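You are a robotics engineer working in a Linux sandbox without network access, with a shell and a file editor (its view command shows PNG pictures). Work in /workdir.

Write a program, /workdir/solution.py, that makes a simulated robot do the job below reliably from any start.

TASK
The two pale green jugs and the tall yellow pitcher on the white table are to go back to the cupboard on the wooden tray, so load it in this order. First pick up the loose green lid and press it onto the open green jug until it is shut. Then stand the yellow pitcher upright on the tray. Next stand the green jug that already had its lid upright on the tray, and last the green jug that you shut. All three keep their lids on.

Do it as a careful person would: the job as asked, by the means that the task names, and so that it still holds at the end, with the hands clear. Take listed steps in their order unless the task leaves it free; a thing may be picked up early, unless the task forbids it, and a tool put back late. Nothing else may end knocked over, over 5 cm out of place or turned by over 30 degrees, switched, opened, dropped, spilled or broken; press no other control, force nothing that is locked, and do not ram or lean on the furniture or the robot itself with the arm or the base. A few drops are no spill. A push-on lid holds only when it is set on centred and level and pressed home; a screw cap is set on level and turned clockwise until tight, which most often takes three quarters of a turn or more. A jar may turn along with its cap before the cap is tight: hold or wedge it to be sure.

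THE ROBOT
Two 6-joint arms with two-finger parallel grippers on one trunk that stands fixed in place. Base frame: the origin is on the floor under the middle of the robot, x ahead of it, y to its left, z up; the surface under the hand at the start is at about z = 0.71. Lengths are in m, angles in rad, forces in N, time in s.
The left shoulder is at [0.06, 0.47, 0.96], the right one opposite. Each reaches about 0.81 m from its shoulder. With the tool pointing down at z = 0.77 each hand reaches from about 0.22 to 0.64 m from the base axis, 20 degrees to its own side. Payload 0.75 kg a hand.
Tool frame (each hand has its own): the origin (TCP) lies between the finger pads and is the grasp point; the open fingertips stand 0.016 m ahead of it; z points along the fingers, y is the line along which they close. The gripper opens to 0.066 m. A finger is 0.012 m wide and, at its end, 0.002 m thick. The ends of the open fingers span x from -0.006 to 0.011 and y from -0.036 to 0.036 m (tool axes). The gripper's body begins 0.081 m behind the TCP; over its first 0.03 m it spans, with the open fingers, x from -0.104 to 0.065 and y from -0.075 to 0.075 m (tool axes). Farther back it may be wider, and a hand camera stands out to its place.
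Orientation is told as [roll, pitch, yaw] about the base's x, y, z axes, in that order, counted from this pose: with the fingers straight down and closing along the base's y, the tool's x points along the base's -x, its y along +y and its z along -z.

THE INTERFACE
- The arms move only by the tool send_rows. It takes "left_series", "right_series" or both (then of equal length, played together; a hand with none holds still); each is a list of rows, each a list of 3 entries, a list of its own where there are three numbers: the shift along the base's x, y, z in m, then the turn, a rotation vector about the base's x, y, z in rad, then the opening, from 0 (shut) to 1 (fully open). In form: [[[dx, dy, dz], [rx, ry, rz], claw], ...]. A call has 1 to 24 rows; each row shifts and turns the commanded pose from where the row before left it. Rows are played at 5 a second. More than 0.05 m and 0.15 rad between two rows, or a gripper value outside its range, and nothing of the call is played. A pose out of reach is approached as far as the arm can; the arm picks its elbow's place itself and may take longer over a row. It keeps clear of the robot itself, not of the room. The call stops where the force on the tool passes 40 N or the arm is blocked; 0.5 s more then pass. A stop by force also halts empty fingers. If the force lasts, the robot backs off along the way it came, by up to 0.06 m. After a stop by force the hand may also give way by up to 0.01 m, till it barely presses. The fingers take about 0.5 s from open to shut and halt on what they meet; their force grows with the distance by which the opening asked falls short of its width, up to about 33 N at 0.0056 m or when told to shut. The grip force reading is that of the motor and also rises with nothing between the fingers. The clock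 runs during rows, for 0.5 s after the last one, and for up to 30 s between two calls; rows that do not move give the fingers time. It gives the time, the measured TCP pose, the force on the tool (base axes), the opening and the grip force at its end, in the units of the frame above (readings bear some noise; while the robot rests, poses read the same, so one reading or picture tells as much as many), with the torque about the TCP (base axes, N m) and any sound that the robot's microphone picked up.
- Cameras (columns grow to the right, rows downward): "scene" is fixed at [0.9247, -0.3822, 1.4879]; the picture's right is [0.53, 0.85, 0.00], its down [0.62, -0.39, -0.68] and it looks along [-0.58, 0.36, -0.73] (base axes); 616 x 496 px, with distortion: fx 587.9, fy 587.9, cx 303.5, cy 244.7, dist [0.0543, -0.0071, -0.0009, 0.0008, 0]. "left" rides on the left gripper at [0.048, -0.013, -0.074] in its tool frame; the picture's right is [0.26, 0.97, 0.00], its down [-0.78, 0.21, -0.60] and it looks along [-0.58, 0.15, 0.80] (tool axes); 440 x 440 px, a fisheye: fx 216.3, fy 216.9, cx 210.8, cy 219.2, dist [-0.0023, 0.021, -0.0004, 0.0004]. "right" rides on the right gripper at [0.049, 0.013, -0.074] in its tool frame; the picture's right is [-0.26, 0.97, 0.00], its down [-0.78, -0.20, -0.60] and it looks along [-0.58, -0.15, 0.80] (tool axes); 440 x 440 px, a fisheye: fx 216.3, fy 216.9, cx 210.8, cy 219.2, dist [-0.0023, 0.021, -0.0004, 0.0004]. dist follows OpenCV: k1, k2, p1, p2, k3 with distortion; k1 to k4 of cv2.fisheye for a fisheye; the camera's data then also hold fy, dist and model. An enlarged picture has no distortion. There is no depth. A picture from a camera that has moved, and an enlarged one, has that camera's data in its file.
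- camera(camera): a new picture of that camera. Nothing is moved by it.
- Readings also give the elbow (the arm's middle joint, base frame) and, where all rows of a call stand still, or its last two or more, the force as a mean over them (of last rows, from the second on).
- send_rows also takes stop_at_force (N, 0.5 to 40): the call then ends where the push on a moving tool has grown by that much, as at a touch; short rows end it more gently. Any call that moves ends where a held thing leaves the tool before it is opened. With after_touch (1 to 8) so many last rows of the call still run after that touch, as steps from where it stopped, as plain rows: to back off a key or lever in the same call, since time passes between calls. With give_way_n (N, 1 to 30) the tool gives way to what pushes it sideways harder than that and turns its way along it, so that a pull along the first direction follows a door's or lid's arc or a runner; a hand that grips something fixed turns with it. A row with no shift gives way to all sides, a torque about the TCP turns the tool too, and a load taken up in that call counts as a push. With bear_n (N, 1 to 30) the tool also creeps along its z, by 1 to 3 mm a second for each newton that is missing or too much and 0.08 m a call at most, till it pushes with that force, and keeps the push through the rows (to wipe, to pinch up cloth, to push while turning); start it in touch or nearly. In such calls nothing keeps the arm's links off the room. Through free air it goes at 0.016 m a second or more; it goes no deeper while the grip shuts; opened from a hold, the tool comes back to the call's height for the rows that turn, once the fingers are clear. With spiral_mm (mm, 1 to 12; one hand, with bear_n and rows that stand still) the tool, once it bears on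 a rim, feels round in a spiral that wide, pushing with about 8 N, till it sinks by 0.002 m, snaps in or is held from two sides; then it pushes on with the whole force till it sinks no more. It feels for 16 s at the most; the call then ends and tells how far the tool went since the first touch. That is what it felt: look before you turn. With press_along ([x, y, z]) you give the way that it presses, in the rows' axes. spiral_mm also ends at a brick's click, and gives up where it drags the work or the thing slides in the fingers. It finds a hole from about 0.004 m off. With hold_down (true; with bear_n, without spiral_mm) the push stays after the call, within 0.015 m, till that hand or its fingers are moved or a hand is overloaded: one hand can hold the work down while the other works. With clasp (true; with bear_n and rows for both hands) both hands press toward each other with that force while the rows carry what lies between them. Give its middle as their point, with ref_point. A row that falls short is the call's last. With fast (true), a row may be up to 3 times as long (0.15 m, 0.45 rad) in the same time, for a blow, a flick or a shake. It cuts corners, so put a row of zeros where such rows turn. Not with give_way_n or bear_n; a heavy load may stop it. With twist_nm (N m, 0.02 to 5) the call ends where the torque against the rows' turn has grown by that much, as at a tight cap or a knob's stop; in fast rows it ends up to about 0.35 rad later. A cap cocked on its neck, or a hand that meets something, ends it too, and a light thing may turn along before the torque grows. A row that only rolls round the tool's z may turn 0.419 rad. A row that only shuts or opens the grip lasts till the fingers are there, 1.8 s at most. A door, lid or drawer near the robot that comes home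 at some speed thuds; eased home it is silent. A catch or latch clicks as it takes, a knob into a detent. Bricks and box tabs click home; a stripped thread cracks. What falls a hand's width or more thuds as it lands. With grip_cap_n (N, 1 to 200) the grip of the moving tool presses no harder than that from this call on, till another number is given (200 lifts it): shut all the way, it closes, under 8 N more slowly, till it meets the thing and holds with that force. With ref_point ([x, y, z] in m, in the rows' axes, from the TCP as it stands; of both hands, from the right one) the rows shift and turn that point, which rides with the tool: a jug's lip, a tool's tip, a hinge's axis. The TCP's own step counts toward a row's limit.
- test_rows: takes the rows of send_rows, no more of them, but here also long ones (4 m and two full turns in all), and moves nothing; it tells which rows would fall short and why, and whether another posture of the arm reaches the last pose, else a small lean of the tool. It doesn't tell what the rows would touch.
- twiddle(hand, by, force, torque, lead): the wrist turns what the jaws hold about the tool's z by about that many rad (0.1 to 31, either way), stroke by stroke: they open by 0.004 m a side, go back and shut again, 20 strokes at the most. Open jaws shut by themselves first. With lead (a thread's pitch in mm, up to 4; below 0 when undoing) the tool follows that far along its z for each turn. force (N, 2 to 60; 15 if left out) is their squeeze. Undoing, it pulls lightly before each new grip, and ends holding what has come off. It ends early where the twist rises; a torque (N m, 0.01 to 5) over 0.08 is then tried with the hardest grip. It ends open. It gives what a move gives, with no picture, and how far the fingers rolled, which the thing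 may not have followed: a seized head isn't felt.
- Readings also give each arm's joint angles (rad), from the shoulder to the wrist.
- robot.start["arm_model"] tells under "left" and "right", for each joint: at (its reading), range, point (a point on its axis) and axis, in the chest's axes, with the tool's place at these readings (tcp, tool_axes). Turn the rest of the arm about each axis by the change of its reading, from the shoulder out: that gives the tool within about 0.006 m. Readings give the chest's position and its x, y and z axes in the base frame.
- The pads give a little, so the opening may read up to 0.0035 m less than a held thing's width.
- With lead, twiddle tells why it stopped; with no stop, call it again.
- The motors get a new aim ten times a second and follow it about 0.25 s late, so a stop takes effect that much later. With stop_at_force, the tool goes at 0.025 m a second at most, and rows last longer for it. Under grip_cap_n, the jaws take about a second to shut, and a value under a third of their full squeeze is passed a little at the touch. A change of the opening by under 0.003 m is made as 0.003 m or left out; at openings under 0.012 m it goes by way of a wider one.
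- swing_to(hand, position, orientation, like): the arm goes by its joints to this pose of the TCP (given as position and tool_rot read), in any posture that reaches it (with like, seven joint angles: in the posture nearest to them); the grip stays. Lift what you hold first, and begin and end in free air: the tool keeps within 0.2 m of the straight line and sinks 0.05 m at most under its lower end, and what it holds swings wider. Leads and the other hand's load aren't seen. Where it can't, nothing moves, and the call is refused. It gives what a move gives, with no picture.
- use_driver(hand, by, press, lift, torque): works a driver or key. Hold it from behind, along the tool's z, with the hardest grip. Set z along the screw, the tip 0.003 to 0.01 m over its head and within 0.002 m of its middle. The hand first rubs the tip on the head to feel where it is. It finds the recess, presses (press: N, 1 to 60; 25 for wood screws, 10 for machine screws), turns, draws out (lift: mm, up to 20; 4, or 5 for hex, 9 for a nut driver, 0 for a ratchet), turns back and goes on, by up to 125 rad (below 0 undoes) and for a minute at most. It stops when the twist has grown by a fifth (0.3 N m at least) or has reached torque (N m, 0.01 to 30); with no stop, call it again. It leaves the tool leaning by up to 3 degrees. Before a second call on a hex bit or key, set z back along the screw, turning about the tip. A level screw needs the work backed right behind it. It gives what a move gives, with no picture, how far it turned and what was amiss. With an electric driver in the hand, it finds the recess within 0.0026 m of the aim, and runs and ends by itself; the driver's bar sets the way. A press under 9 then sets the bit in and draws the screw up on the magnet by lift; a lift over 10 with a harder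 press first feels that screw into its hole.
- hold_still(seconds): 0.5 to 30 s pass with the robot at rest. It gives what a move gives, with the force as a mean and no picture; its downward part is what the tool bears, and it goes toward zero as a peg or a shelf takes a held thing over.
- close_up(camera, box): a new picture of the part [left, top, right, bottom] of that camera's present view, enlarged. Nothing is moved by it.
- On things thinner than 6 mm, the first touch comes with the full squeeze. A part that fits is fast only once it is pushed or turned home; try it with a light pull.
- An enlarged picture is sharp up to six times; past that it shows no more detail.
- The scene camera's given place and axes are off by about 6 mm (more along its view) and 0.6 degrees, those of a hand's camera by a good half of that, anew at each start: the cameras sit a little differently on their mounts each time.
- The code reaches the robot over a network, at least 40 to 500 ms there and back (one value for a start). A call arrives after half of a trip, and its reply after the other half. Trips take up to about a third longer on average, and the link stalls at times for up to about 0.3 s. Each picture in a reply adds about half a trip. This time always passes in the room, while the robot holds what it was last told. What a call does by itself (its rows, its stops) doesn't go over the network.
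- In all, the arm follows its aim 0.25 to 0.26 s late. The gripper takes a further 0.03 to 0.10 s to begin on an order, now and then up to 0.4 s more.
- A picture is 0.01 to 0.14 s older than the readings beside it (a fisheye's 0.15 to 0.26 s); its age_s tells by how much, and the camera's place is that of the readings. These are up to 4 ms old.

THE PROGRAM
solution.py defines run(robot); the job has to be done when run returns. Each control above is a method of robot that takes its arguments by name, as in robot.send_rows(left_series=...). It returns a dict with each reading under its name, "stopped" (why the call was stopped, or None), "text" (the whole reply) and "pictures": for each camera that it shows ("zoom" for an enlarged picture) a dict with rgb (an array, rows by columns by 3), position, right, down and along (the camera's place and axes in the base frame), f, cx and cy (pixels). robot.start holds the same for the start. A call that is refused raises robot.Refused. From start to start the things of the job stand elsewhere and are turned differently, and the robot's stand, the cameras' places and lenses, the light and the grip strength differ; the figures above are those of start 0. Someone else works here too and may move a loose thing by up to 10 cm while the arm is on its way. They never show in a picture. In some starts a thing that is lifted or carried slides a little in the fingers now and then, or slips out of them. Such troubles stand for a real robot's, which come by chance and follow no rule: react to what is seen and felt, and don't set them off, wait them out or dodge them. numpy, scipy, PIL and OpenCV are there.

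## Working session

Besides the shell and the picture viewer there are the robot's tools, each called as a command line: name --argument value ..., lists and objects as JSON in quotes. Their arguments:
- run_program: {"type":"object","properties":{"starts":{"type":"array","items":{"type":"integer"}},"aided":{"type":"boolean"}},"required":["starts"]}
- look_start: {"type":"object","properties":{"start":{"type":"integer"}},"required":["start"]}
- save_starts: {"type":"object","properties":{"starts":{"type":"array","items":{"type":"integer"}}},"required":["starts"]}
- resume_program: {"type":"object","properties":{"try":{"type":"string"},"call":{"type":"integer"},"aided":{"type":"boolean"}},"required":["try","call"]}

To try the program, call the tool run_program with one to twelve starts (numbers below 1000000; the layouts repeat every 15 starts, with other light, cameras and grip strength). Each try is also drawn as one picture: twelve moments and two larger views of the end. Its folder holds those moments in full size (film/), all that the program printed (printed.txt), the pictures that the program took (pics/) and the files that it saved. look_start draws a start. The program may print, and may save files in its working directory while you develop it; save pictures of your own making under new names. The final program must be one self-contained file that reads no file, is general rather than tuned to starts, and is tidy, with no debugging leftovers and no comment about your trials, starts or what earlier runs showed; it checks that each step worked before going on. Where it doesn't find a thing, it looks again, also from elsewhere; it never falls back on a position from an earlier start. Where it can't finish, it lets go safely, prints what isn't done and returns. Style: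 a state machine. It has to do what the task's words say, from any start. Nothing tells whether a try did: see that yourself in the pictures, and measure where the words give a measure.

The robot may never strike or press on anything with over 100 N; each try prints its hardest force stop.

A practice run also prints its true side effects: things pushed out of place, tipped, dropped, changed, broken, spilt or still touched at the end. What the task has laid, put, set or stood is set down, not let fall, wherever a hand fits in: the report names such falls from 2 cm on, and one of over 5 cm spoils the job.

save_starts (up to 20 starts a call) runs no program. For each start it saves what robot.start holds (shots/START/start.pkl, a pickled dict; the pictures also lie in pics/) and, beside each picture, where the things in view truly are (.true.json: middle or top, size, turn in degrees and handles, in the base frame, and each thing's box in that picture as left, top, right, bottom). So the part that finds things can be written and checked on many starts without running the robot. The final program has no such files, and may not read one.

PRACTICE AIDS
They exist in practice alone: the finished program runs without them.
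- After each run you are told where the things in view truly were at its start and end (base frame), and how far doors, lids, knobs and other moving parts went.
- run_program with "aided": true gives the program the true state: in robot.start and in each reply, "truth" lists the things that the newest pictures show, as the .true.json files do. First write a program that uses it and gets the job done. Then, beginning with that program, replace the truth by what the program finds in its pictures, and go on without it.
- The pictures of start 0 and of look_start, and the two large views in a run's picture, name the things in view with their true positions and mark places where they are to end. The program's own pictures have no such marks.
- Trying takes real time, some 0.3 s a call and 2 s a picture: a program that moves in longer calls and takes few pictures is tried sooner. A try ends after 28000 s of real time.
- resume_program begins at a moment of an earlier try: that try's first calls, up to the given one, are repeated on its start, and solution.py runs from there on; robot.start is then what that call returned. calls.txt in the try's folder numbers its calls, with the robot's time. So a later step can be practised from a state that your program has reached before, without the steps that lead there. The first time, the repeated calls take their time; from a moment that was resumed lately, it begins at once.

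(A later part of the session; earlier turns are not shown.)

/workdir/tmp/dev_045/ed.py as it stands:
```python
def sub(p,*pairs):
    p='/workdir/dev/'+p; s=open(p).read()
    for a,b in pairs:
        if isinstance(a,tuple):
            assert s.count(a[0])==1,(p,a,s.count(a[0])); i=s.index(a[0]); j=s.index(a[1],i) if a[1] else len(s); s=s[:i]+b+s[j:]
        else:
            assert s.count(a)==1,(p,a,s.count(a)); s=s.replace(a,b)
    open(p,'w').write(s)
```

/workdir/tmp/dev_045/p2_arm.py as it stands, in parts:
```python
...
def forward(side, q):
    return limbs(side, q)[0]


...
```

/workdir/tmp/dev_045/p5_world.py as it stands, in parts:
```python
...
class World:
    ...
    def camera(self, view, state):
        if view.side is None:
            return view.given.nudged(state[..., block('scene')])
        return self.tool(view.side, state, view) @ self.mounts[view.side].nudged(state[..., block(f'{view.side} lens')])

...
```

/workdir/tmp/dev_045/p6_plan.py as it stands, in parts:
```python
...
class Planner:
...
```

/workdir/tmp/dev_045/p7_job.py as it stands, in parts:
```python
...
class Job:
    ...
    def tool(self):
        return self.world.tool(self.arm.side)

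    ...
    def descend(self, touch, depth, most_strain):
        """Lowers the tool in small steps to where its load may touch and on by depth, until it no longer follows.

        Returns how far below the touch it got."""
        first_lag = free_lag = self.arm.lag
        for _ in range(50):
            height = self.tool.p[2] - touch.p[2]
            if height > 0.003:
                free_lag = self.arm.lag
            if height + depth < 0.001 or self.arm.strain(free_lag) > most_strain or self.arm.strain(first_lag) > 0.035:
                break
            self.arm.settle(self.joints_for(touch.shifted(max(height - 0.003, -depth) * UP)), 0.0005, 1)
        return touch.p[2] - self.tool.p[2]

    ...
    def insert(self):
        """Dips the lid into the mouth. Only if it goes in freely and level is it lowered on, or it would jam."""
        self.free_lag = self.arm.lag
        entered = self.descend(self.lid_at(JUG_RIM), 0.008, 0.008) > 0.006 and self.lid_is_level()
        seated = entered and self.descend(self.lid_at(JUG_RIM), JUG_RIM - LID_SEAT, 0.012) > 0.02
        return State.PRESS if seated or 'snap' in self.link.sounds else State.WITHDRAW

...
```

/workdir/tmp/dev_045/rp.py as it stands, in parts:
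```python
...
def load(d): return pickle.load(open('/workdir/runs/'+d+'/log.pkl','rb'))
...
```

resume_program --try "047_start588837" --call 191 --aided true

```text
start 588837: the program ran to its end; ended at 295 s after 3 calls; force stops 0; side effects: jug is still touched; picture: runs/048_start588837/film.png
truly, at the start (base frame, m): jug middle [0.431, -0.333, 0.797], turned -90.0 degrees; pitcher middle [0.639, -0.323, 0.826], turned -90.0 degrees; tray top [0.54, -0.103, 0.719], turned 0.0 degrees; jug middle [0.414, 0.158, 0.797], turned 8.0 degrees; jug lid middle [0.411, 0.177, 0.882], turned 8.0 degrees; jug lid middle [0.48, -0.103, 0.745], turned -90.0 degrees; pitcher lid middle [0.66, -0.323, 0.938], turned -90.0 degrees; wooden tray middle [0.54, -0.103, 0.741], turned 0.0 degrees
truly, at the end (base frame, m): jug middle [0.431, -0.334, 0.797], turned -89.0 degrees; pitcher middle [0.64, -0.143, 0.835], turned -81.0 degrees; tray top [0.54, -0.103, 0.719], turned 0.0 degrees; jug middle [0.562, -0.056, 0.806], turned -32.0 degrees; jug lid middle [0.562, -0.069, 0.893], turned -32.0 degrees; wooden tray middle [0.54, -0.103, 0.741], turned 0.0 degrees; pitcher lid middle [0.661, -0.14, 0.947], turned -81.0 degrees; jug lid middle [0.45, -0.333, 0.882], turned -65.0 degrees; plastic cup middle [0.94, -0.163, 0.76], turned -50.0 degrees
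ntre': [0.561, -0.056, 0.806], 'size': [0.106, 0.155, 0.173], 'yaw': -32.0, 'tilt': 20, 'foot_top_z': [0.694, 0.918], 'handles': [[0.52, -0.121, 0.805]]}
    {'name': 'jug lid', 'centre': [0.562, -0.069, 0.893], 'size': [0.105, 0.105, 0.052], 'yaw': -32.0, 'tilt': 20, 'foot_top_z': [0.847, 0.939], 'handles': [[0.56, -0.075, 0.911]]}
    {'name': 'wooden tray', 'centre': [0.54, -0.103, 0.741], 'size': [0.4, 0.28, 0.062], 'yaw': 0.0, 'tilt': 0, 'foot_top_z': [0.71, 0.772], 'handles': [[0.346, -0.103, 0.766], [0.735, -0.103, 0.766]]}
    {'name': 'pitcher lid', 'centre': [0.661, -0.14, 0.947], 'size': [0.138, 0.138, 0.05], 'yaw': -81.0, 'tilt': 0, 'foot_top_z': [0.922, 0.972]}
    {'name': 'jug lid', 'centre': [0.45, -0.333, 0.882], 'size': [0.105, 0.105, 0.052], 'yaw': -65.0, 'tilt': 0, 'foot_top_z': [0.857, 0.908], 'handles': [[0.45, -0.333, 0.902]]}
    {'name': 'plastic cup', 'centre': [0.94, -0.163, 0.76], 'size': [0.074, 0.072, 0.1], 'yaw': -50.0, 'tilt': 0, 'foot_top_z': [0.71, 0.81]}
scene None None None None
    {'name': 'jug', 'centre': [0.431, -0.334, 0.797], 'size': [0.106, 0.155, 0.173], 'yaw': -89.0, 'tilt': 0, 'foot_top_z': [0.71, 0.883], 'handles': [[0.358, -0.336, 0.821]]}
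    {'name': 'pitcher', 'centre': [0.64, -0.143, 0.835], 'size': [0.138, 0.193, 0.232], 'yaw': -81.0, 'tilt': 0, 'foot_top_z': [0.719, 0.951], 'handles': [[0.552, -0.157, 0.876]]}
    {'name': 'tray', 'top': [0.54, -0.103, 0.719], 'size': [0.368, 0.248], 'yaw': 0.0}
    {'name': 'jug', 'centre': [0.561, -0.056, 0.806], 'size': [0.106, 0.155, 0.173], 'yaw': -32.0, 'tilt': 20, 'foot_top_z': [0.694, 0.917], 'handles': [[0.52, -0.121, 0.805]]}
    {'name': 'jug lid', 'centre': [0.562, -0.069, 0.893], 'size': [0.105, 0.105, 0.052], 'yaw': -32.0, 'tilt': 20, 'foot_top_z': [0.847, 0.939], 'handles': [[0.56, -0.075, 0.911]]}
    {'name': 'wooden tray', 'centre': [0.54, -0.103, 0.741], 'size': [0.4, 0.28, 0.062], 'yaw': 0.0, 'tilt': 0, 'foot_top_z': [0.71, 0.772], 'handles': [[0.346, -0.103, 0.766], [0.735, -0.103, 0.766]]}
    {'name': 'pitcher lid', 'centre': [0.661, -0.14, 0.947], 'size': [0.138, 0.138, 0.05], 'yaw': -81.0, 'tilt': 0, 'foot_top_z': [0.922, 0.972]}
    {'name': 'jug lid', 'centre': [0.45, -0.333, 0.882], 'size': [0.105, 0.105, 0.052], 'yaw': -65.0, 'tilt': 0, 'foot_top_z': [0.857, 0.908], 'handles': [[0.45, -0.333, 0.902]]}
    {'name': 'plastic cup', 'centre': [0.94, -0.163, 0.76], 'size': [0.074, 0.072, 0.1], 'yaw': -50.0, 'tilt': 0, 'foot_top_z': [0.71, 0.81]}
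```

```bash
cd /workdir; cat > solution.py <<'E'
def run(robot):
    r = robot.start
    print(r.get('time'), r.get('right_position'), r.get('right_tool_rot'), r.get('right_gripper_width'), r.get('right_finger_force'), r.get('right_force'), r.get('right_joint angles'))
    r = robot.camera(camera='scene')
    for t in r.get('truth') or []:
        if t['name'] == 'jug' and t['centre'][1] > -0.2:
            print('   ', t['centre'], t['yaw'], t['tilt'], t['handles'])
    robot.camera(camera='right')
E
```

```text
(no output)
```

resume_program --try "047_start588837" --call 168 --aided true

```text
start 588837: the program ran to its end; ended at 272 s after 2 calls; force stops 0; side effects: jug is still touched; jug does not stay where it was left; picture: runs/049_start588837/film.png
truly, at the start (base frame, m): jug middle [0.431, -0.333, 0.797], turned -90.0 degrees; pitcher middle [0.639, -0.323, 0.826], turned -90.0 degrees; tray top [0.54, -0.103, 0.719], turned 0.0 degrees; jug middle [0.414, 0.158, 0.797], turned 8.0 degrees; jug lid middle [0.411, 0.177, 0.882], turned 8.0 degrees; jug lid middle [0.48, -0.103, 0.745], turned -90.0 degrees; pitcher lid middle [0.66, -0.323, 0.938], turned -90.0 degrees; wooden tray middle [0.54, -0.103, 0.741], turned 0.0 degrees
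truly, at the end (base frame, m): jug middle [0.431, -0.334, 0.797], turned -89.0 degrees; pitcher middle [0.64, -0.143, 0.835], turned -81.0 degrees; jug middle [0.545, -0.058, 0.822], turned -26.0 degrees; jug lid middle [0.553, -0.041, 0.907], turned -26.0 degrees; wooden tray middle [0.54, -0.103, 0.741], turned 0.0 degrees; pitcher lid middle [0.661, -0.14, 0.947], turned -81.0 degrees; jug lid middle [0.45, -0.333, 0.882], turned -65.0 degrees; plastic cup middle [0.94, -0.163, 0.76], turned -50.0 degrees
270.8 [0.5169, -0.1245, 0.8727] [-0.171, -1.166, -0.302] 0.008 32.9 [-4.0, -3.6, 4.2] [0.972, 0.869, 0.0, 1.257, -1.276, 1.276, 1.984]
    [0.545, -0.058, 0.822] -26.0 0 [[0.513, -0.123, 0.846]]
```

resume_program --try "047_start588837" --call 175 --aided true

```text
start 588837: the program ran to its end; ended at 278 s after 2 calls; force stops 0; side effects: jug is still touched; picture: runs/050_start588837/film.png
truly, at the start (base frame, m): jug middle [0.431, -0.333, 0.797], turned -90.0 degrees; pitcher middle [0.639, -0.323, 0.826], turned -90.0 degrees; tray top [0.54, -0.103, 0.719], turned 0.0 degrees; jug middle [0.414, 0.158, 0.797], turned 8.0 degrees; jug lid middle [0.411, 0.177, 0.882], turned 8.0 degrees; jug lid middle [0.48, -0.103, 0.745], turned -90.0 degrees; pitcher lid middle [0.66, -0.323, 0.938], turned -90.0 degrees; wooden tray middle [0.54, -0.103, 0.741], turned 0.0 degrees
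truly, at the end (base frame, m): jug middle [0.431, -0.334, 0.797], turned -89.0 degrees; pitcher middle [0.64, -0.143, 0.835], turned -81.0 degrees; tray top [0.54, -0.103, 0.719], turned 0.0 degrees; jug middle [0.545, -0.057, 0.806], turned -26.0 degrees; jug lid middle [0.554, -0.041, 0.892], turned -26.0 degrees; wooden tray middle [0.54, -0.103, 0.741], turned 0.0 degrees; pitcher lid middle [0.661, -0.14, 0.947], turned -81.0 degrees; jug lid middle [0.45, -0.333, 0.882], turned -65.0 degrees; plastic cup middle [0.94, -0.163, 0.76], turned -50.0 degrees
277.5 [0.5179, -0.1243, 0.8558] [-0.183, -1.159, -0.288] 0.008 32.9 [-8.8, -14.0, 6.3] [0.97, 0.902, 0.0, 1.25, -1.281, 1.264, 2.004]
    [0.545, -0.057, 0.806] -26.0 1 [[0.514, -0.123, 0.829]]
```

resume_program --try "047_start588837" --call 180 --aided true

```text
start 588837: the program ran to its end; ended at 283 s after 2 calls; force stops 0; side effects: jug is still touched; picture: runs/051_start588837/film.png
truly, at the start (base frame, m): jug middle [0.431, -0.333, 0.797], turned -90.0 degrees; pitcher middle [0.639, -0.323, 0.826], turned -90.0 degrees; tray top [0.54, -0.103, 0.719], turned 0.0 degrees; jug middle [0.414, 0.158, 0.797], turned 8.0 degrees; jug lid middle [0.411, 0.177, 0.882], turned 8.0 degrees; jug lid middle [0.48, -0.103, 0.745], turned -90.0 degrees; pitcher lid middle [0.66, -0.323, 0.938], turned -90.0 degrees; wooden tray middle [0.54, -0.103, 0.741], turned 0.0 degrees
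truly, at the end (base frame, m): jug middle [0.431, -0.334, 0.797], turned -89.0 degrees; pitcher middle [0.64, -0.143, 0.835], turned -81.0 degrees; tray top [0.54, -0.103, 0.719], turned 0.0 degrees; jug middle [0.544, -0.056, 0.806], turned -25.0 degrees; jug lid middle [0.552, -0.041, 0.892], turned -25.0 degrees; wooden tray middle [0.54, -0.103, 0.741], turned 0.0 degrees; pitcher lid middle [0.661, -0.14, 0.947], turned -81.0 degrees; jug lid middle [0.45, -0.333, 0.882], turned -65.0 degrees; plastic cup middle [0.94, -0.163, 0.76], turned -50.0 degrees
282.4 [0.5175, -0.1239, 0.8546] [-0.187, -1.157, -0.281] 0.008 32.9 [-1.2, -4.7, 13.0] [0.97, 0.904, 0.0, 1.253, -1.283, 1.258, 2.004]
    [0.545, -0.056, 0.806] -25.0 2 [[0.513, -0.123, 0.828]]
```

resume_program --try "047_start588837" --call 185 --aided true

```text
start 588837: the program ran to its end; ended at 288 s after 2 calls; force stops 0; side effects: jug is still touched; picture: runs/052_start588837/film.png
truly, at the start (base frame, m): jug middle [0.431, -0.333, 0.797], turned -90.0 degrees; pitcher middle [0.639, -0.323, 0.826], turned -90.0 degrees; tray top [0.54, -0.103, 0.719], turned 0.0 degrees; jug middle [0.414, 0.158, 0.797], turned 8.0 degrees; jug lid middle [0.411, 0.177, 0.882], turned 8.0 degrees; jug lid middle [0.48, -0.103, 0.745], turned -90.0 degrees; pitcher lid middle [0.66, -0.323, 0.938], turned -90.0 degrees; wooden tray middle [0.54, -0.103, 0.741], turned 0.0 degrees
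truly, at the end (base frame, m): jug middle [0.431, -0.334, 0.797], turned -89.0 degrees; pitcher middle [0.64, -0.143, 0.835], turned -81.0 degrees; tray top [0.54, -0.103, 0.719], turned 0.0 degrees; jug middle [0.545, -0.053, 0.806], turned -24.0 degrees; jug lid middle [0.55, -0.042, 0.894], turned -24.0 degrees; wooden tray middle [0.54, -0.103, 0.741], turned 0.0 degrees; pitcher lid middle [0.661, -0.14, 0.947], turned -81.0 degrees; jug lid middle [0.45, -0.333, 0.882], turned -65.0 degrees; plastic cup middle [0.94, -0.163, 0.76], turned -50.0 degrees
287.4 [0.5183, -0.1231, 0.851] [-0.19, -1.166, -0.276] 0.0088 32.9 [-11.1, -15.1, 19.6] [0.972, 0.916, 0.0, 1.244, -1.292, 1.262, 2.012]
    [0.545, -0.053, 0.806] -24.0 5 [[0.515, -0.121, 0.825]]
```

```bash
cd /workdir; cat dev/rp.py; cat dev/t_log.py; ls runs/*/log.pkl | sed 's/runs\///; s/_.*//' | sort | uniq -c | tail -22
```

```text
# restores logged moments
from lab import *
use('p1_base.py','p2_arm.py','p3_shapes.py','p4_see.py','p5_world.py','p6_plan.py','p7_job.py')
class FakeRobot:
    def __init__(s,start): s.start=start
def load(d): return pickle.load(open('/workdir/runs/'+d+'/log.pkl','rb'))
def picture(s):
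    p=dict(s['pic']); p['rgb']=cv2.imdecode(p['rgb'],1); return p
def restore(s):
    link=Link(FakeRobot(s['readings'])); arms={k:Arm(link,k) for k in MIRROR}
    w=World.__new__(World); w.link,w.arms=link,arms; w.shapes=dict(s['shapes']); w.things={}; w.focus=s.get('focus'); w.strikes=dict.fromkeys(NAMES,0); w.ruled_out={}; w.set_down=set()
    for n,t in s['things'].items():
        th=Thing(t['shape'],None); th.__dict__.update(t); th.anchor=Pose(*t['anchor']); w.things[n]=th
    w.mounts={k:Pose(*m) for k,m in s['mounts'].items()}; w.last_joints=dict(s['last']); w.adopt(s['state'].copy(),s['cov'].copy())
    return w,View(picture(s),s['side'])
Pose.tilt=property(lambda s:np.arccos(np.clip(s.R[...,2,2],-1,1)))
def true_pose(w,name,truth):
    kind={'tray':'wooden tray','lid':'jug lid','pitcher':'pitcher'}.get(name,'jug'); p=w.pose(name); best=None
    for t in truth:
        if t['name']!=kind: continue
        y=np.radians(t['yaw']-(0 if name=='tray' else 90)); c=np.array(t['centre'],float)
        c[:2]-={'pitcher':0.021,'jug':0.0195}.get(kind,0)*np.array([np.cos(y),np.sin(y)]); c[2]-={'pitcher':0.116,'jug':0.0865,'jug lid':0.026,'wooden tray':0.031}[kind]
        if norm(c-p.p)<0.13 and(best is None or norm(c-p.p)<norm(best[0]-p.p)): best=(c,y,t.get('tilt',0))
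    return best
def overlay(w,v,gain=1.5,scale=1,balls=False):
    sc=w.stage(v,w.state); im=cv2.resize(np.clip(v.rgb*gain,0,255).astype(np.uint8),None,fx=scale,fy=scale,interpolation=cv2.INTER_CUBIC)
    for o in outlines(v,sc,list(sc)):
        for p in v.project(sc[o.name][1](o.points)): cv2.circle(im,tuple(np.round(((p+.5)*scale-.5)*16).astype(int)),12,(255,0,0) if o.part.cue!='tint' else (0,0,255),-1,cv2.LINE_AA,4)
    if balls:
        for c,r in zip(*v.balls): cv2.circle(im,tuple(np.round(v.project(c)*scale).astype(int)),int(r*v.focal[0]/norm(c-v.camera.p)*scale),(0,200,255),1,cv2.LINE_AA)
    return im
def line(w,seen,truth):
    o=[]
    for n in w.things:
        t=true_pose(w,n,truth); p=w.pose(n); s=('+' if n in seen else '-')+{'lidded jug':'J','open jug':'O','lid':'L','tray':'T','pitcher':'P'}[n]+('' if w.things[n].turn_known else '?')
        if t is not None and (n in seen or w.things[n].carrier):
            d=(p.p-t[0])*1000; s+='(%.1f %.1f%s %.0f)'%(d[0],d[1],' z%.1f t%.1f/%.1f'%(d[2],np.degrees(p.tilt),t[2]) if w.things[n].carrier else '',np.degrees(wrap(p.yaw-t[1],np.pi if n in('lid','tray') else 2*np.pi)))
        o.append(s)
    return ' '.join(o)

import pickle
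LOG=[]
_call=Link.call
def _logged(self,control,**a):
    o=_call(self,control,**a); LOG.append((control,a,o)); return o
Link.call=_logged
def dump(): pickle.dump(LOG,open('log.pkl','wb'))
np.set_printoptions(suppress=True,linewidth=200,precision=4)
      9 016
      8 018
     12 019
      4 020
      8 021
      2 022
     12 023
      8 024
      3 025
      3 026
      3 029
      6 030
      4 031
      6 032
      4 033
      1 036
     12 037
     12 038
      8 042
      6 043
     12 044
      8 045
```

```bash
cd /workdir; cat dev/t_dbg.py; cat dev/b.sh dev/bi.sh; cat dev/in5.py; cat dev/lab.py
```

```text
# ---- practice-only logging
import pickle, copy, time, os
np.set_printoptions(suppress=True,linewidth=200,precision=4)
T0=time.time(); SNAPS=[]; TRACE=[]; CUR={'state':'start','n':0,'truth':[],'pic':None}
_call=Link.call
def _logged(self,control,**a):
    if time.time()-T0>WATCH-30: raise KeyboardInterrupt('practice watchdog')
    o=_call(self,control,**a); CUR['n']+=1
    if o.get('truth') is not None and control in('camera','close_up'): CUR['truth']=o['truth']
    if control in('camera','close_up'): CUR['pic']=list(o['pictures'].values())[0]
    else:
        job=CUR.get('job'); arm=job.arm if job else None
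        if arm: TRACE.append(dict(n=CUR['n'],state=CUR['state'],t=o['time'],side=arm.side,q=arm.joints,cmd=arm.command.copy(),tool=job.tool.p,f=arm.reading('force'),w=arm.opening,heard=o.get('heard'),stopped=o['stopped'],off=arm.offsets.copy()))
        if o.get('heard'): print('   heard',o['heard'],'call',CUR['n'],'t',o['time'])
    return o
Link.call=_logged
Pose.tilt=property(lambda s:np.arccos(np.clip(s.R[...,2,2],-1,1)))
def true_pose(w,name):
    kind={'tray':'wooden tray','lid':'jug lid','pitcher':'pitcher'}.get(name,'jug'); p=w.pose(name); best=None
    for t in CUR['truth']:
        if t['name']!=kind: continue
        y=np.radians(t['yaw']-(0 if name=='tray' else 90)); c=np.array(t['centre'],float)
        c[:2]-={'pitcher':0.021,'jug':0.0195}.get(kind,0)*np.array([np.cos(y),np.sin(y)]); c[2]-={'pitcher':0.116,'jug':0.0865,'jug lid':0.026,'wooden tray':0.031}[kind]
        if norm(c-p.p)<0.13 and(best is None or norm(c-p.p)<norm(best[0]-p.p)): best=(c,y,t.get('tilt',0))
    return best
def overlay(w,v,gain=1.5):
    sc=w.stage(v,w.state); im=np.clip(CUR['pic']['rgb']*gain,0,255).astype(np.uint8).copy()
    for o in outlines(v,sc,list(sc)):
        for p in v.project(sc[o.name][1](o.points)): cv2.circle(im,tuple(np.round(p*16).astype(int)),12,(255,0,0) if o.part.cue!='tint' else (0,0,255),-1,cv2.LINE_AA,4)
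    return im
def snapshot(w):
    return dict(state=w.state.copy(),cov=w.cov.copy(),shapes=dict(w.shapes),things={n:dict(t.__dict__,anchor=(t.anchor.p.copy(),t.anchor.R.copy())) for n,t in w.things.items()},
      readings={k:v for k,v in w.arms['left'].link.readings.items() if k not in('pictures','truth','text','arm_model')},focus=w.focus,last=copy.deepcopy(w.last_joints),mounts={s:(m.p.copy(),m.R.copy()) for s,m in w.mounts.items()})
_absorb=World.absorb
def _abs(self,view,trusted=()):
    snap=snapshot(self); t0=time.process_time(); seen=_absorb(self,view,trusted); k=len(SNAPS)
    pic=dict(CUR['pic']); pic['rgb']=cv2.imencode('.png',pic['rgb'])[1]
    SNAPS.append(dict(snap,pic=pic,side=view.side,truth=CUR['truth'],step=CUR['state'],seen=seen))
    cv2.imwrite('o%03d.jpg'%k,overlay(self,view)[...,::-1])
    o=[]
    for n in self.things:
        t=true_pose(self,n); p=self.pose(n); s=('+' if n in seen else '-')+{'lidded jug':'J','open jug':'O','lid':'L','tray':'T','pitcher':'P'}[n]+('' if self.things[n].turn_known else '?')
        if t is not None and (n in seen or self.things[n].carrier):
            d=(p.p-t[0])*1000; s+='(%.1f %.1f%s %.0f)'%(d[0],d[1],' z%.1f t%.1f/%.1f'%(d[2],np.degrees(p.tilt),t[2]) if self.things[n].carrier else '',np.degrees(wrap(p.yaw-t[1],np.pi if n in('lid','tray') else 2*np.pi)))
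        o.append(s)
    print('  o%03d %s %.1fs'%(k,view.side or 'scene',time.process_time()-t0),' '.join(o))
    return seen
World.absorb=_abs
def _wrap(name):
    f=getattr(Job,name)
    def g(self):
        CUR['state']=name; CUR['job']=self; print('%s %s call %d t %.0f'%(name.upper(),self.name,CUR['n'],self.link.readings['time']),'w %.4f'%self.arm.opening if self.arm else '')
        return f(self)
    setattr(Job,name,g)
for _s in State:
    if _s is not State.DONE: _wrap(_s.value)
_cg=Job.choose_grasp
def _cg2(self):
    g=_cg(self); print('   grasp',g.side,g.bend,'lean %.0f'%np.degrees(np.arccos(-g.hold.R[2,2])),'U' if g.hold.R[2,0]>0 else 'd','skew %.0f'%np.degrees((g.hold@g.grip).yaw),'rib' if norm(g.hold.p[:2])<.05 else 'handle','v %.1f'%g.value); return g
Job.choose_grasp=_cg2
_desc=Job.descend
def _desc2(self,*a):
    lag=self.arm.lag; r=_desc(self,*a); print('   descend below %.1f strain %.1f'%(r*1000,self.arm.strain(lag)*1000)); return r
Job.descend=_desc2
_run=run
def run(robot):
    import sys,io,traceback
    out=sys.stdout; sys.stdout=buf=open('log.txt','w',buffering=1)
    try: _run(robot)
    except BaseException: traceback.print_exc(file=buf)
    finally:
        sys.stdout=out; buf.close(); pickle.dump((SNAPS,TRACE),open('log.pkl','wb'))
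        L=open('log.txt').read().splitlines(); print('\n'.join([l for l in L if l[:1].islower() or l.startswith(('Not','Trace'))][-8:]))
#!/bin/bash
cd /workdir; dev/mk.sh ${1:-1500} p1_base.py p2_arm.py p3_shapes.py p4_see.py p5_world.py p6_plan.py p7_job.py t_dbg.py
#!/bin/bash
# practice build with faults from dev/t_faults.py
cd /workdir; dev/mk.sh ${1:-2400} p1_base.py p2_arm.py p3_shapes.py p4_see.py p5_world.py p6_plan.py p7_job.py t_dbg.py t_faults.py t_inj.py
from rp import *
import glob
from multiprocessing import Pool
def one(d):
    S,T=load(d); out=[]; w=None
    for k,s in enumerate(S):
        if s['step'] not in('insert','withdraw'): w=None; continue
        first=S[k-1]['step']!=s['step']
        if w is None: w,v=restore(s); out.append('|')
        else:
            v=View(picture(s),s['side']); w.link.readings.update(s['readings'])
            if first: w.loosen('lid',PIVOT)
        seen=w.absorb(v,set(NAMES)-{'lid'} if s['step']=='insert' else ())
        if s['side']:
            t=true_pose(w,'lid',s['truth']); o=true_pose(w,'open jug',s['truth']); sh=w.fit(v,['lid'])[2].get('lid')
            rel=((w.pose('lid').p-t[0])-(w.pose('open jug').p-o[0]))*1e3
            out.append('%s%s%.1f/%d[%.2f](%.0f %.0f)'%(s['step'][0],'+' if 'lid' in seen else '-',np.degrees(w.pose('lid').tilt),t[2],sh[0],rel[0],rel[1]))
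    return d[9:]+' '+' '.join(out)
with Pool(2) as p:
    for r in p.map(one,sorted(x.split('/')[-1] for x in glob.glob('/workdir/runs/044*'))): print(r)
import sys,pickle,glob,time
sys.path.insert(0,'/workdir/dev')
import data
from mont import mont
def use(*files):
    g=sys._getframe(1).f_globals
    for f in files: exec(compile(open('/workdir/dev/'+f).read(),f,'exec'),g)
    for k,v in g.items(): globals().setdefault(k,v)
    np.set_printoptions(suppress=True,linewidth=200,precision=4)
def truth_poses(things):
    return {k:Pose.upright(v[0],v[1],0.719 if k=='lid' else 0.71,v[2]) for k,v in data.poses(things).items()}
def read_pose(o,h): return Pose(o[h+'_position'],Rotation.from_euler('xyz',o[h+'_tool_rot']).as_matrix()@DOWN)
def draw(view,shapes,poses,scale=1,gain=1.5,match=False):
    im=cv2.resize(np.clip(view.rgb*gain,0,255).astype(np.uint8),None,fx=scale,fy=scale,interpolation=cv2.INTER_CUBIC)
    for o in outlines(view,shapes,poses):
        for p in view.project(poses[o.name](o.points)):
            cv2.circle(im,tuple(np.round(((p+.5)*scale-.5)*16).astype(int)),12,(255,0,0) if o.cue!='tint' else (0,0,255),-1,cv2.LINE_AA,4)
    return im
```

```bash
cd /workdir; cat > dev/lo1.py <<'E'
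from rp import *
import glob
from multiprocessing import Pool
def one(d):
    S,T=load(d); out=[]
    # groups of LOWER entries
    groups=[]; 
    for k,t in enumerate(T):
        if t['state']=='lower':
            if k==0 or T[k-1]['state']!='lower': groups.append([])
            groups[-1].append(t)
    lows=[s for s in S if s['step']=='lower']
    for g in groups:
        # the descend begins after the last picture
        ns=[t['n'] for t in g]; br=[i for i in range(1,len(ns)) if ns[i]-ns[i-1]>1]
        g=g[br[-1]:] if br else g
        side=g[0]['side']
        z=np.array([forward(side,t['q']).p[2] for t in g]); c=np.array([forward(side,t['cmd']).p[2] for t in g])
        out.append(d+' '+side[0]+' dz '+' '.join('%.1f'%(-x*1e3) for x in np.diff(z)[:-1])+'  | dc '+' '.join('%.1f'%(-x*1e3) for x in np.diff(c)[:-1]))
    return '\n'.join(out)
with Pool(4) as p:
    for r in p.map(one,sorted(x.split('/')[-2] for pat in ('037','038','042') for x in glob.glob('/workdir/runs/%s*/log.pkl'%pat))): print(r)
E
cd dev; python lo1.py | sed 's/_start//' | cut -c1-200; nproc
```

```text
037193847 r dz 2.2 2.4 4.0 4.0 1.2 3.2 0.7 2.1 0.2 0.3  | dc 2.6 5.5 2.7 0.8 3.7 2.9 3.2 3.9 4.1 1.6
037193847 l dz 3.1 2.1 1.7 3.0 1.8 5.7 1.0 1.2 0.2 1.3 1.2  | dc 3.1 3.6 6.9 3.3 -1.4 2.9 2.6 3.2 3.1 5.9 2.0
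037193847 l dz 2.6 1.7 4.4 2.9 3.5 1.6 4.2 1.0 0.3 0.7 0.1  | dc 2.8 3.2 2.9 2.9 2.9 2.6 3.2 2.7 4.1 2.8 4.5
0375001 r dz 3.3 1.6 3.3 3.8 3.6 0.1 4.3 0.7 0.7 0.3 0.0  | dc -0.5 6.1 -0.1 3.0 5.9 3.1 2.8 3.3 0.0 6.4 3.0
0375001 l dz 3.0 3.5 3.0 1.7 2.2 2.3 2.9 2.0 0.9 0.0 0.6  | dc 3.1 -0.0 2.3 3.2 4.2 3.3 1.7 2.8 2.8 6.4 4.0
0375001 r dz 2.7 1.5 3.4 4.3 2.3 2.6 3.6 0.7 0.4 0.2  | dc 2.9 3.0 3.0 3.0 3.1 2.8 3.0 3.3 3.5 4.4
0375002 r dz 3.9 0.2 4.9 4.0 1.8 3.1 0.9 0.1 0.4  | dc 0.2 3.1 2.8 3.6 3.9 3.7 3.9 1.2 2.3
0375002 l dz 2.0 3.4 2.3 3.8 1.0 4.9 2.6 0.5 0.4 0.7  | dc 2.7 -1.0 2.9 5.6 1.8 2.1 2.1 2.8 5.7 5.0
0375002 l dz 3.4 2.9 1.9 5.7 2.6 2.0 2.8 1.2 0.3 0.6  | dc 3.0 0.9 5.1 3.0 0.8 2.9 4.3 3.9 3.4 1.1
0375003 r dz 3.6 1.7 3.9 2.5 4.2 3.6 1.6 1.1 0.4 -0.1  | dc 3.1 0.0 3.0 3.3 3.3 5.2 3.1 3.4 0.1 3.1
0375003 l dz 4.6 3.1 3.5 2.2 2.0 3.8 3.8 0.9 0.4 0.2  | dc 7.6 -1.9 2.7 3.6 7.2 -1.6 2.4 3.0 3.8 5.2
0375003 r dz 3.6 2.3 3.8 2.8 2.6 3.0 2.6 1.0 0.5 0.2  | dc 3.1 2.3 2.3 4.7 2.7 2.0 3.4 3.0 2.8 3.1
0375004 r dz 2.6 3.8 5.5 1.6 3.3 2.0 0.3 0.3  | dc -0.1 2.8 4.2 3.0 5.0 0.3 5.3 4.2
0375004 l dz 5.5 1.5 3.0 1.4 4.1 2.1 4.9 0.6 -0.0 0.8 1.5  | dc 3.0 -0.9 2.9 2.9 3.3 3.9 2.7 1.7 7.2 3.4 2.9
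0375004 r dz 3.0 2.7 3.2 2.1 3.5 2.1 2.9 1.5 0.3 1.4 1.4  | dc 3.5 3.0 1.9 3.2 3.0 3.5 3.0 2.7 3.3 2.9 2.5
0375005 r dz 0.8 1.4 2.9 5.4 1.3 3.6 2.0 2.8 0.6 1.3 -0.1  | dc 0.2 3.6 5.4 2.9 1.7 5.2 3.1 -0.3 2.5 6.0 1.0
0375005 l dz 0.4 3.5 3.3 4.4 2.6 2.4 1.1 1.4 0.9 0.4  | dc 3.1 2.9 3.7 2.8 2.6 2.8 1.5 2.1 6.0 3.0
0375005 r dz 3.6 1.4 4.3 3.4 2.1 2.4 3.4 2.6 0.8 1.0 0.5  | dc 4.0 2.7 2.3 2.7 2.6 3.1 2.6 2.9 3.8 3.8 3.4
0375006 r dz 2.4 4.7 4.7 2.2 1.0 3.2 3.4 0.3 0.9 0.2  | dc 3.1 5.1 0.4 2.8 3.1 5.2 1.7 2.0 5.9 2.5
0375006 l dz 5.4 2.6 1.2 4.1 0.9 7.5 -0.4 0.4 -0.1 0.0  | dc -7.9 13.8 3.1 2.9 3.0 -7.0 13.0 3.3 2.8 -0.6
0375006 l dz 3.4 2.5 2.4 3.1 3.9 1.5 2.5 2.5 0.4 0.8 1.0  | dc 4.0 2.4 2.5 2.9 2.5 3.5 3.1 2.6 2.7 5.1 1.2
0375007 r dz 2.1 2.8 2.7 3.3 2.8 2.8 1.9 1.1 0.3 0.1  | dc 6.9 2.6 3.0 1.5 4.8 0.3 2.9 5.1 3.7 3.2
0375007 r dz 5.9 2.3 2.0 2.6 2.8 4.4 1.4 1.7 0.8 0.9 0.0  | dc 2.0 4.1 3.5 2.8 2.8 2.8 3.1 2.9 2.1 1.4 3.1
0375007 r dz 3.0 2.2 2.3 4.4 2.6 3.2 2.1 1.3 0.5 0.8  | dc 2.2 2.9 2.8 2.8 2.8 2.8 3.7 3.0 3.0 3.1
0375008 r dz 4.7 1.1 3.6 3.5 3.7 1.4 0.5 0.8  | dc 0.5 6.0 2.4 3.1 0.8 2.7 2.9 6.1
0375008 l dz 3.6 3.6 1.7 2.6 3.1 2.9 1.3 0.4 0.3  | dc 2.8 2.9 2.3 6.5 3.5 -0.2 1.9 6.4 3.7
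0375008 r dz 2.6 3.4 3.1 3.4 2.3 2.4 3.5 0.5 0.9 1.6 1.3  | dc 2.4 1.5 2.5 4.5 2.6 2.4 2.1 3.7 4.1 3.6 1.5
0375009 r dz 1.7 5.6 2.0 1.0 2.9 2.6 3.4 2.4 0.1 0.1 1.0  | dc 3.0 2.8 3.8 0.2 2.6 5.6 3.7 -0.3 3.6 3.8 4.7
0375009 l dz 2.8 5.3 2.3 2.7 5.2 1.5 2.1 1.1 1.1  | dc 2.7 -0.4 2.9 4.1 1.7 3.0 3.0 3.3 4.5
0375009 r dz 2.5 3.1 4.0 2.8 2.8 3.3 2.4 0.4 1.2 1.3  | dc 4.3 2.5 2.2 3.0 3.3 2.3 2.7 4.0 4.2 1.9
0375010 r dz 5.7 2.7 4.5 1.1 3.0 3.2 0.5 1.5 0.1  | dc 3.2 0.4 5.6 1.0 2.9 5.6 2.5 3.7 0.4
0375010 l dz 3.6 4.7 1.9 4.1 2.3 3.2 0.6 0.4 0.3  | dc 3.4 -1.2 3.1 3.0 2.6 3.0 6.5 2.9 3.0
0375010 r dz 3.9 3.7 1.3 4.3 2.9 3.0 1.6 2.2 0.5 0.5  | dc 4.4 1.6 2.8 3.9 1.5 3.2 3.3 2.9 2.9 3.9
0375012 r dz 2.3 2.4 3.9 3.0 2.4 3.2 3.5 1.7 0.3 1.0 1.1  | dc 4.0 3.0 0.7 3.5 3.0 3.0 2.8 2.0 5.5 2.6 2.3
0375012 l dz 4.3 3.8 1.9 0.6 3.1 2.7 3.7 0.7 0.5 0.4  | dc 2.9 3.0 2.8 7.7 4.1 -1.7 2.3 2.9 6.8 4.5
0375012 l dz 2.5 2.9 4.1 2.4 1.9 3.6 2.9 1.4 -0.0 0.3  | dc 5.8 2.4 3.3 0.9 2.3 4.2 1.5 5.4 0.9 5.2
038271516 r dz 3.2 4.6 2.0 3.8 1.8 3.2 2.1 0.9 -0.1 0.1  | dc 3.0 0.6 5.4 2.9 3.0 3.5 0.3 5.8 2.7 2.2
038271516 l dz 1.9 2.7 1.9 3.0 4.5 1.2 0.1 1.5 -0.0 1.0 -0.2 0.2  | dc 3.1 3.0 3.5 7.2 -1.6 2.9 3.5 -8.5 14.5 7.7 1.1 0.9
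038271516 r dz 2.2 3.2 3.3 2.6 3.1 3.1 2.4 1.2 0.7 0.1  | dc 3.3 2.5 3.1 2.7 2.8 2.9 3.2 3.0 3.3 3.0
038333347 r dz 1.6 3.4 2.9 4.2 2.5 1.2 3.7 0.3 0.4 0.5  | dc 4.8 2.7 2.8 1.1 2.8 5.7 2.4 1.2 2.8 2.7
038333347 l dz 3.0 2.0 2.4 2.9 3.0 3.3 3.9 -0.9 0.6 0.0  | dc 3.2 2.8 3.6 3.2 2.3 3.2 2.8 3.0 4.0 3.1
038333347 l dz 2.2 3.0 1.0 3.9 2.5 2.0 3.4 1.9 0.5 0.9 0.7  | dc 3.2 3.1 3.3 3.2 3.2 3.9 0.2 3.0 3.8 5.2 3.0
038422233 r dz 2.7 3.0 4.2 1.0 5.2 1.3 3.1 1.1 0.4  | dc 3.0 0.6 3.1 4.6 4.0 2.6 3.0 3.0 3.6
038422233 l dz 2.8 2.7 4.2 3.4 3.4 2.5 3.7 1.3 0.6 0.5 0.5  | dc 3.7 3.2 0.3 2.7 3.8 5.2 0.3 2.8 6.3 3.0 2.9
038422233 r dz 4.0 2.3 3.6 2.5 3.6 2.9 2.7 1.2 0.5 0.4  | dc 4.2 1.6 2.9 2.9 3.2 4.8 2.3 2.4 3.1 3.8
0386001 r dz 3.8 1.7 4.8 3.8 2.2 3.1 2.2 2.6 0.5 0.1  | dc 2.7 1.7 1.3 3.1 5.6 3.0 3.0 3.0 0.4 3.6
0386001 l dz 1.7 2.9 1.9 3.5 4.8 2.8 1.2 -0.3 1.2  | dc 2.8 2.8 4.1 1.9 3.0 3.0 3.4 2.9 7.0
0386001 r dz 4.1 1.5 3.5 3.8 3.1 2.7 1.2 0.5 0.7  | dc 2.4 4.4 3.0 1.2 2.9 3.5 3.5 3.5 3.2
0386002 r dz 2.4 2.8 1.7 4.7 2.3 2.9 1.2 0.2 0.2  | dc 3.0 1.8 3.5 3.4 2.5 5.1 0.1 5.8 3.6
0386002 l dz 2.6 4.2 2.7 1.3 5.0 1.9 3.9 -0.3 0.4 0.8  | dc 3.1 5.4 4.7 -0.9 3.1 2.8 3.1 3.9 7.2 3.2
0386002 l dz 1.4 4.2 2.2 4.8 0.5 3.1 3.8 0.1 0.5 1.1  | dc 5.3 3.6 0.5 2.4 2.8 5.3 3.0 1.1 2.8 5.4
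0386005 r dz 2.7 3.9 2.1 3.2 3.0 4.0 2.3 0.7 0.1 0.3  | dc 0.6 2.3 5.9 2.9 2.8 0.4 2.5 5.5 3.9 2.9
0386005 l dz 1.3 3.3 3.4 3.1 4.3 1.4 1.7 1.4 0.7 0.1  | dc 3.0 3.9 2.1 2.9 3.0 3.0 3.4 2.5 7.5 3.1
0386005 r dz 1.9 3.3 3.8 2.7 2.9 2.7 2.0 1.3 0.9 1.3  | dc 3.3 3.0 2.3 2.8 4.7 2.8 2.4 3.1 3.5 3.6
0386007 r dz 4.5 4.4 1.0 2.7 4.1 3.3 1.3 0.6 1.5 -0.5  | dc 3.3 -0.9 2.9 3.0 3.4 2.7 4.2 5.9 3.4 2.7
0386007 l dz 1.3 4.1 3.4 3.1 2.8 2.3 0.5 0.7 0.5  | dc 3.1 3.0 2.9 2.9 3.3 2.8 2.8 3.3 7.0
0386007 l dz 3.2 1.4 3.6 4.1 2.9 1.7 3.2 0.9 0.4 0.8  | dc 0.4 3.5 4.3 1.6 3.4 4.5 1.6 3.0 4.6 2.6
0386011 r dz 2.9 3.3 3.9 2.3 2.6 2.4 0.3 1.1 0.1  | dc 2.8 3.1 -0.1 2.8 4.4 4.6 3.7 1.8 3.8
0386011 l dz 2.7 3.1 4.2 4.5 1.8 2.0 1.9 0.2 0.0  | dc 3.1 -1.2 7.2 2.8 3.0 3.4 2.8 3.0 3.3
0386011 l dz 3.2 3.1 3.9 1.6 2.9 3.5 0.7 0.7 0.7  | dc 2.9 3.4 1.6 1.6 2.9 5.6 0.4 4.0 4.2
0386017 r dz 2.1 3.3 3.9 3.1 3.2 3.6 0.9 0.2 0.2  | dc 1.5 2.0 2.7 2.9 4.8 2.6 3.0 1.6 4.1
0386017 l dz 3.7 3.5 1.3 3.2 1.7 2.6 4.4 0.1 -0.2 0.4  | dc 3.5 2.5 6.8 3.9 -0.3 1.7 3.7 2.4 3.2 7.5
0386017 l dz 4.5 3.3 2.6 2.2 2.7 2.9 1.9 2.1 1.0 0.3  | dc 4.5 2.9 0.9 3.1 2.3 2.4 2.9 5.8 3.6 3.0
0386022 r dz 4.7 2.8 2.4 1.3 3.7 3.5 2.1 1.3 0.1 0.3  | dc -9.3 12.9 2.7 3.3 3.9 2.8 2.7 4.6 4.5 2.9
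0386022 l dz -0.4 3.1 4.4 3.3 2.4 4.4 1.9 0.4 -0.0 0.3  | dc 5.0 5.3 -1.5 2.9 2.9 3.2 2.7 2.8 7.2 -0.3
0386022 l dz 2.1 5.5 2.7 1.8 4.1 3.9 2.0 0.5 1.1 0.7  | dc 3.9 2.9 2.0 5.0 3.0 0.9 2.9 3.3 4.7 1.5
0386026 r dz 3.1 3.3 0.5 4.2 3.5 4.3 0.7 0.5 0.2  | dc 5.5 2.5 0.5 2.9 2.9 5.7 3.3 3.6 3.0
0386026 l dz 3.1 2.3 6.0 1.0 2.9 2.3 2.1 0.9 0.1  | dc -13.6 2.6 5.3 17.8 -0.8 6.9 2.8 2.9 3.2
0386026 l dz 3.5 3.1 3.8 1.7 4.0 3.1 2.2 0.1 0.5  | dc 4.4 3.4 1.3 2.7 3.9 1.8 3.5 2.9 4.7
038759316 r dz 4.5 2.4 4.1 1.5 1.8 2.6 2.7 3.3 0.4 0.5 -0.1  | dc 5.9 3.1 3.2 0.4 3.0 5.3 2.1 1.2 3.6 5.6 0.8
038759316 l dz 1.5 4.0 2.8 3.5 2.3 0.2 0.5  | dc 3.0 3.0 3.1 3.2 3.4 2.6 3.3
038759316 r dz 2.7 3.0 4.0 2.0 3.7 2.2 2.6 0.9 0.5 0.8  | dc 3.0 2.5 3.0 2.9 3.5 3.1 2.9 3.2 3.0 3.0






0425007 r dz 2.6 2.1 2.2 4.2 2.4 4.5 0.3 0.1 0.9  | dc 3.0 5.9 1.4 4.7 3.0 3.0 -0.1 2.7 1.8

2
```

```bash
cd /workdir; python - <<'E'
import sys
sys.path.insert(0,'dev')
from ed import sub
sub('p7_job.py',("""        first_lag = free_lag = self.arm.lag
        for _ in range(50):
            height = self.tool.p[2] - touch.p[2]
            if height > 0.003:
                free_lag = self.arm.lag
            if height + depth < 0.001 or self.arm.strain(free_lag) > most_strain or self.arm.strain(first_lag) > 0.035:
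                break
""","""        lags, free_lag = [self.arm.lag] * 4, self.arm.lag
        for _ in range(50):
            height = self.tool.p[2] - touch.p[2]
            lags.append(self.arm.lag)
            if height > 0.003:
                free_lag = lags[-1]
            strain = max(self.arm.strain(free_lag), self.arm.strain(lags[-5]))  # the touch may come early
            if height + depth < 0.001 or strain > most_strain or self.arm.strain(lags[0]) > 0.02:
                break
"""))
E
cat >> dev/t_dbg.py <<'E'
_route=Planner.route
def _route2(self,side,start,goal,opening,load=None):
    p=_route(self,side,start,goal,opening,load)
    if load is not None: print('   route',np.vstack([start,p]).round(3).tolist())
    return p
Planner.route=_route2
E
dev/b.sh; sed -n 36,50p runs/047_start803790/calls.txt; ls runs/047_start803790/pics | grep png | sed -n 24,40p | tr '\n' ' '
```

```text
built
36 51.9 s send_rows
37 53.6 s send_rows
38 54.8 s send_rows
39 56.8 s send_rows
40 56.8 s camera
41 57.4 s close_up
42 57.9 s camera
43 63.1 s send_rows
44 65.9 s send_rows
45 66.7 s swing_to
46 67.8 s send_rows
47 70.2 s send_rows
48 70.3 s camera
49 71.2 s close_up
50 72.3 s camera
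047_zoom.png 048_right.png 056_scene.png 057_zoom.png 058_right.png 063_scene.png 064_zoom.png 065_zoom.png 066_zoom.png 067_zoom.png 068_zoom.png 070_zoom.png 074_scene.png 075_right.png 076_zoom.png 083_scene.png 084_left.png 
```

run_program --starts '[803790,588837]' --aided true

```text
start 803790: the program ran to its end; ended at 358 s after 255 calls; force stops 0; side effects: none; picture: runs/053_start803790/film.png
truly, at the start (base frame, m): jug middle [0.38, -0.235, 0.797], turned -90.0 degrees; pitcher middle [0.589, -0.225, 0.826], turned -90.0 degrees; tray top [0.49, -0.005, 0.719], turned 0.0 degrees; jug middle [0.35, 0.243, 0.797], turned 164.0 degrees; jug lid middle [0.344, 0.224, 0.882], turned 164.0 degrees; jug lid middle [0.43, -0.005, 0.745], turned -90.0 degrees; wooden tray middle [0.49, -0.005, 0.741], turned 0.0 degrees; pitcher lid middle [0.61, -0.225, 0.938], turned -90.0 degrees
truly, at the end (base frame, m): jug middle [0.354, -0.072, 0.806], turned -63.0 degrees; pitcher middle [0.588, -0.049, 0.835], turned -78.0 degrees; tray top [0.49, -0.005, 0.719], turned 0.0 degrees; jug middle [0.501, 0.054, 0.806], turned 99.0 degrees

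start 588837: the program ran to its end; ended at 385 s after 248 calls; force stops 0; side effects: none; picture: runs/053_start588837/film.png
truly, at the start (base frame, m): jug middle [0.431, -0.333, 0.797], turned -90.0 degrees; pitcher middle [0.639, -0.323, 0.826], turned -90.0 degrees; tray top [0.54, -0.103, 0.719], turned 0.0 degrees; jug middle [0.414, 0.158, 0.797], turned 8.0 degrees; jug lid middle [0.411, 0.177, 0.882], turned 8.0 degrees; jug lid middle [0.48, -0.103, 0.745], turned -90.0 degrees; pitcher lid middle [0.66, -0.323, 0.938], turned -90.0 degrees; wooden tray middle [0.54, -0.103, 0.741], turned 0.0 degrees
truly, at the end (base frame, m): jug middle [0.405, -0.171, 0.806], turned -60.0 degrees; pitcher middle [0.64, -0.147, 0.835], turned -74.0 degrees; tray top [0.54, -0.103, 0.719], turned 0.0 degrees; jug middle [0.529, -0.057, 0.806], turned -14.0 degrees
```

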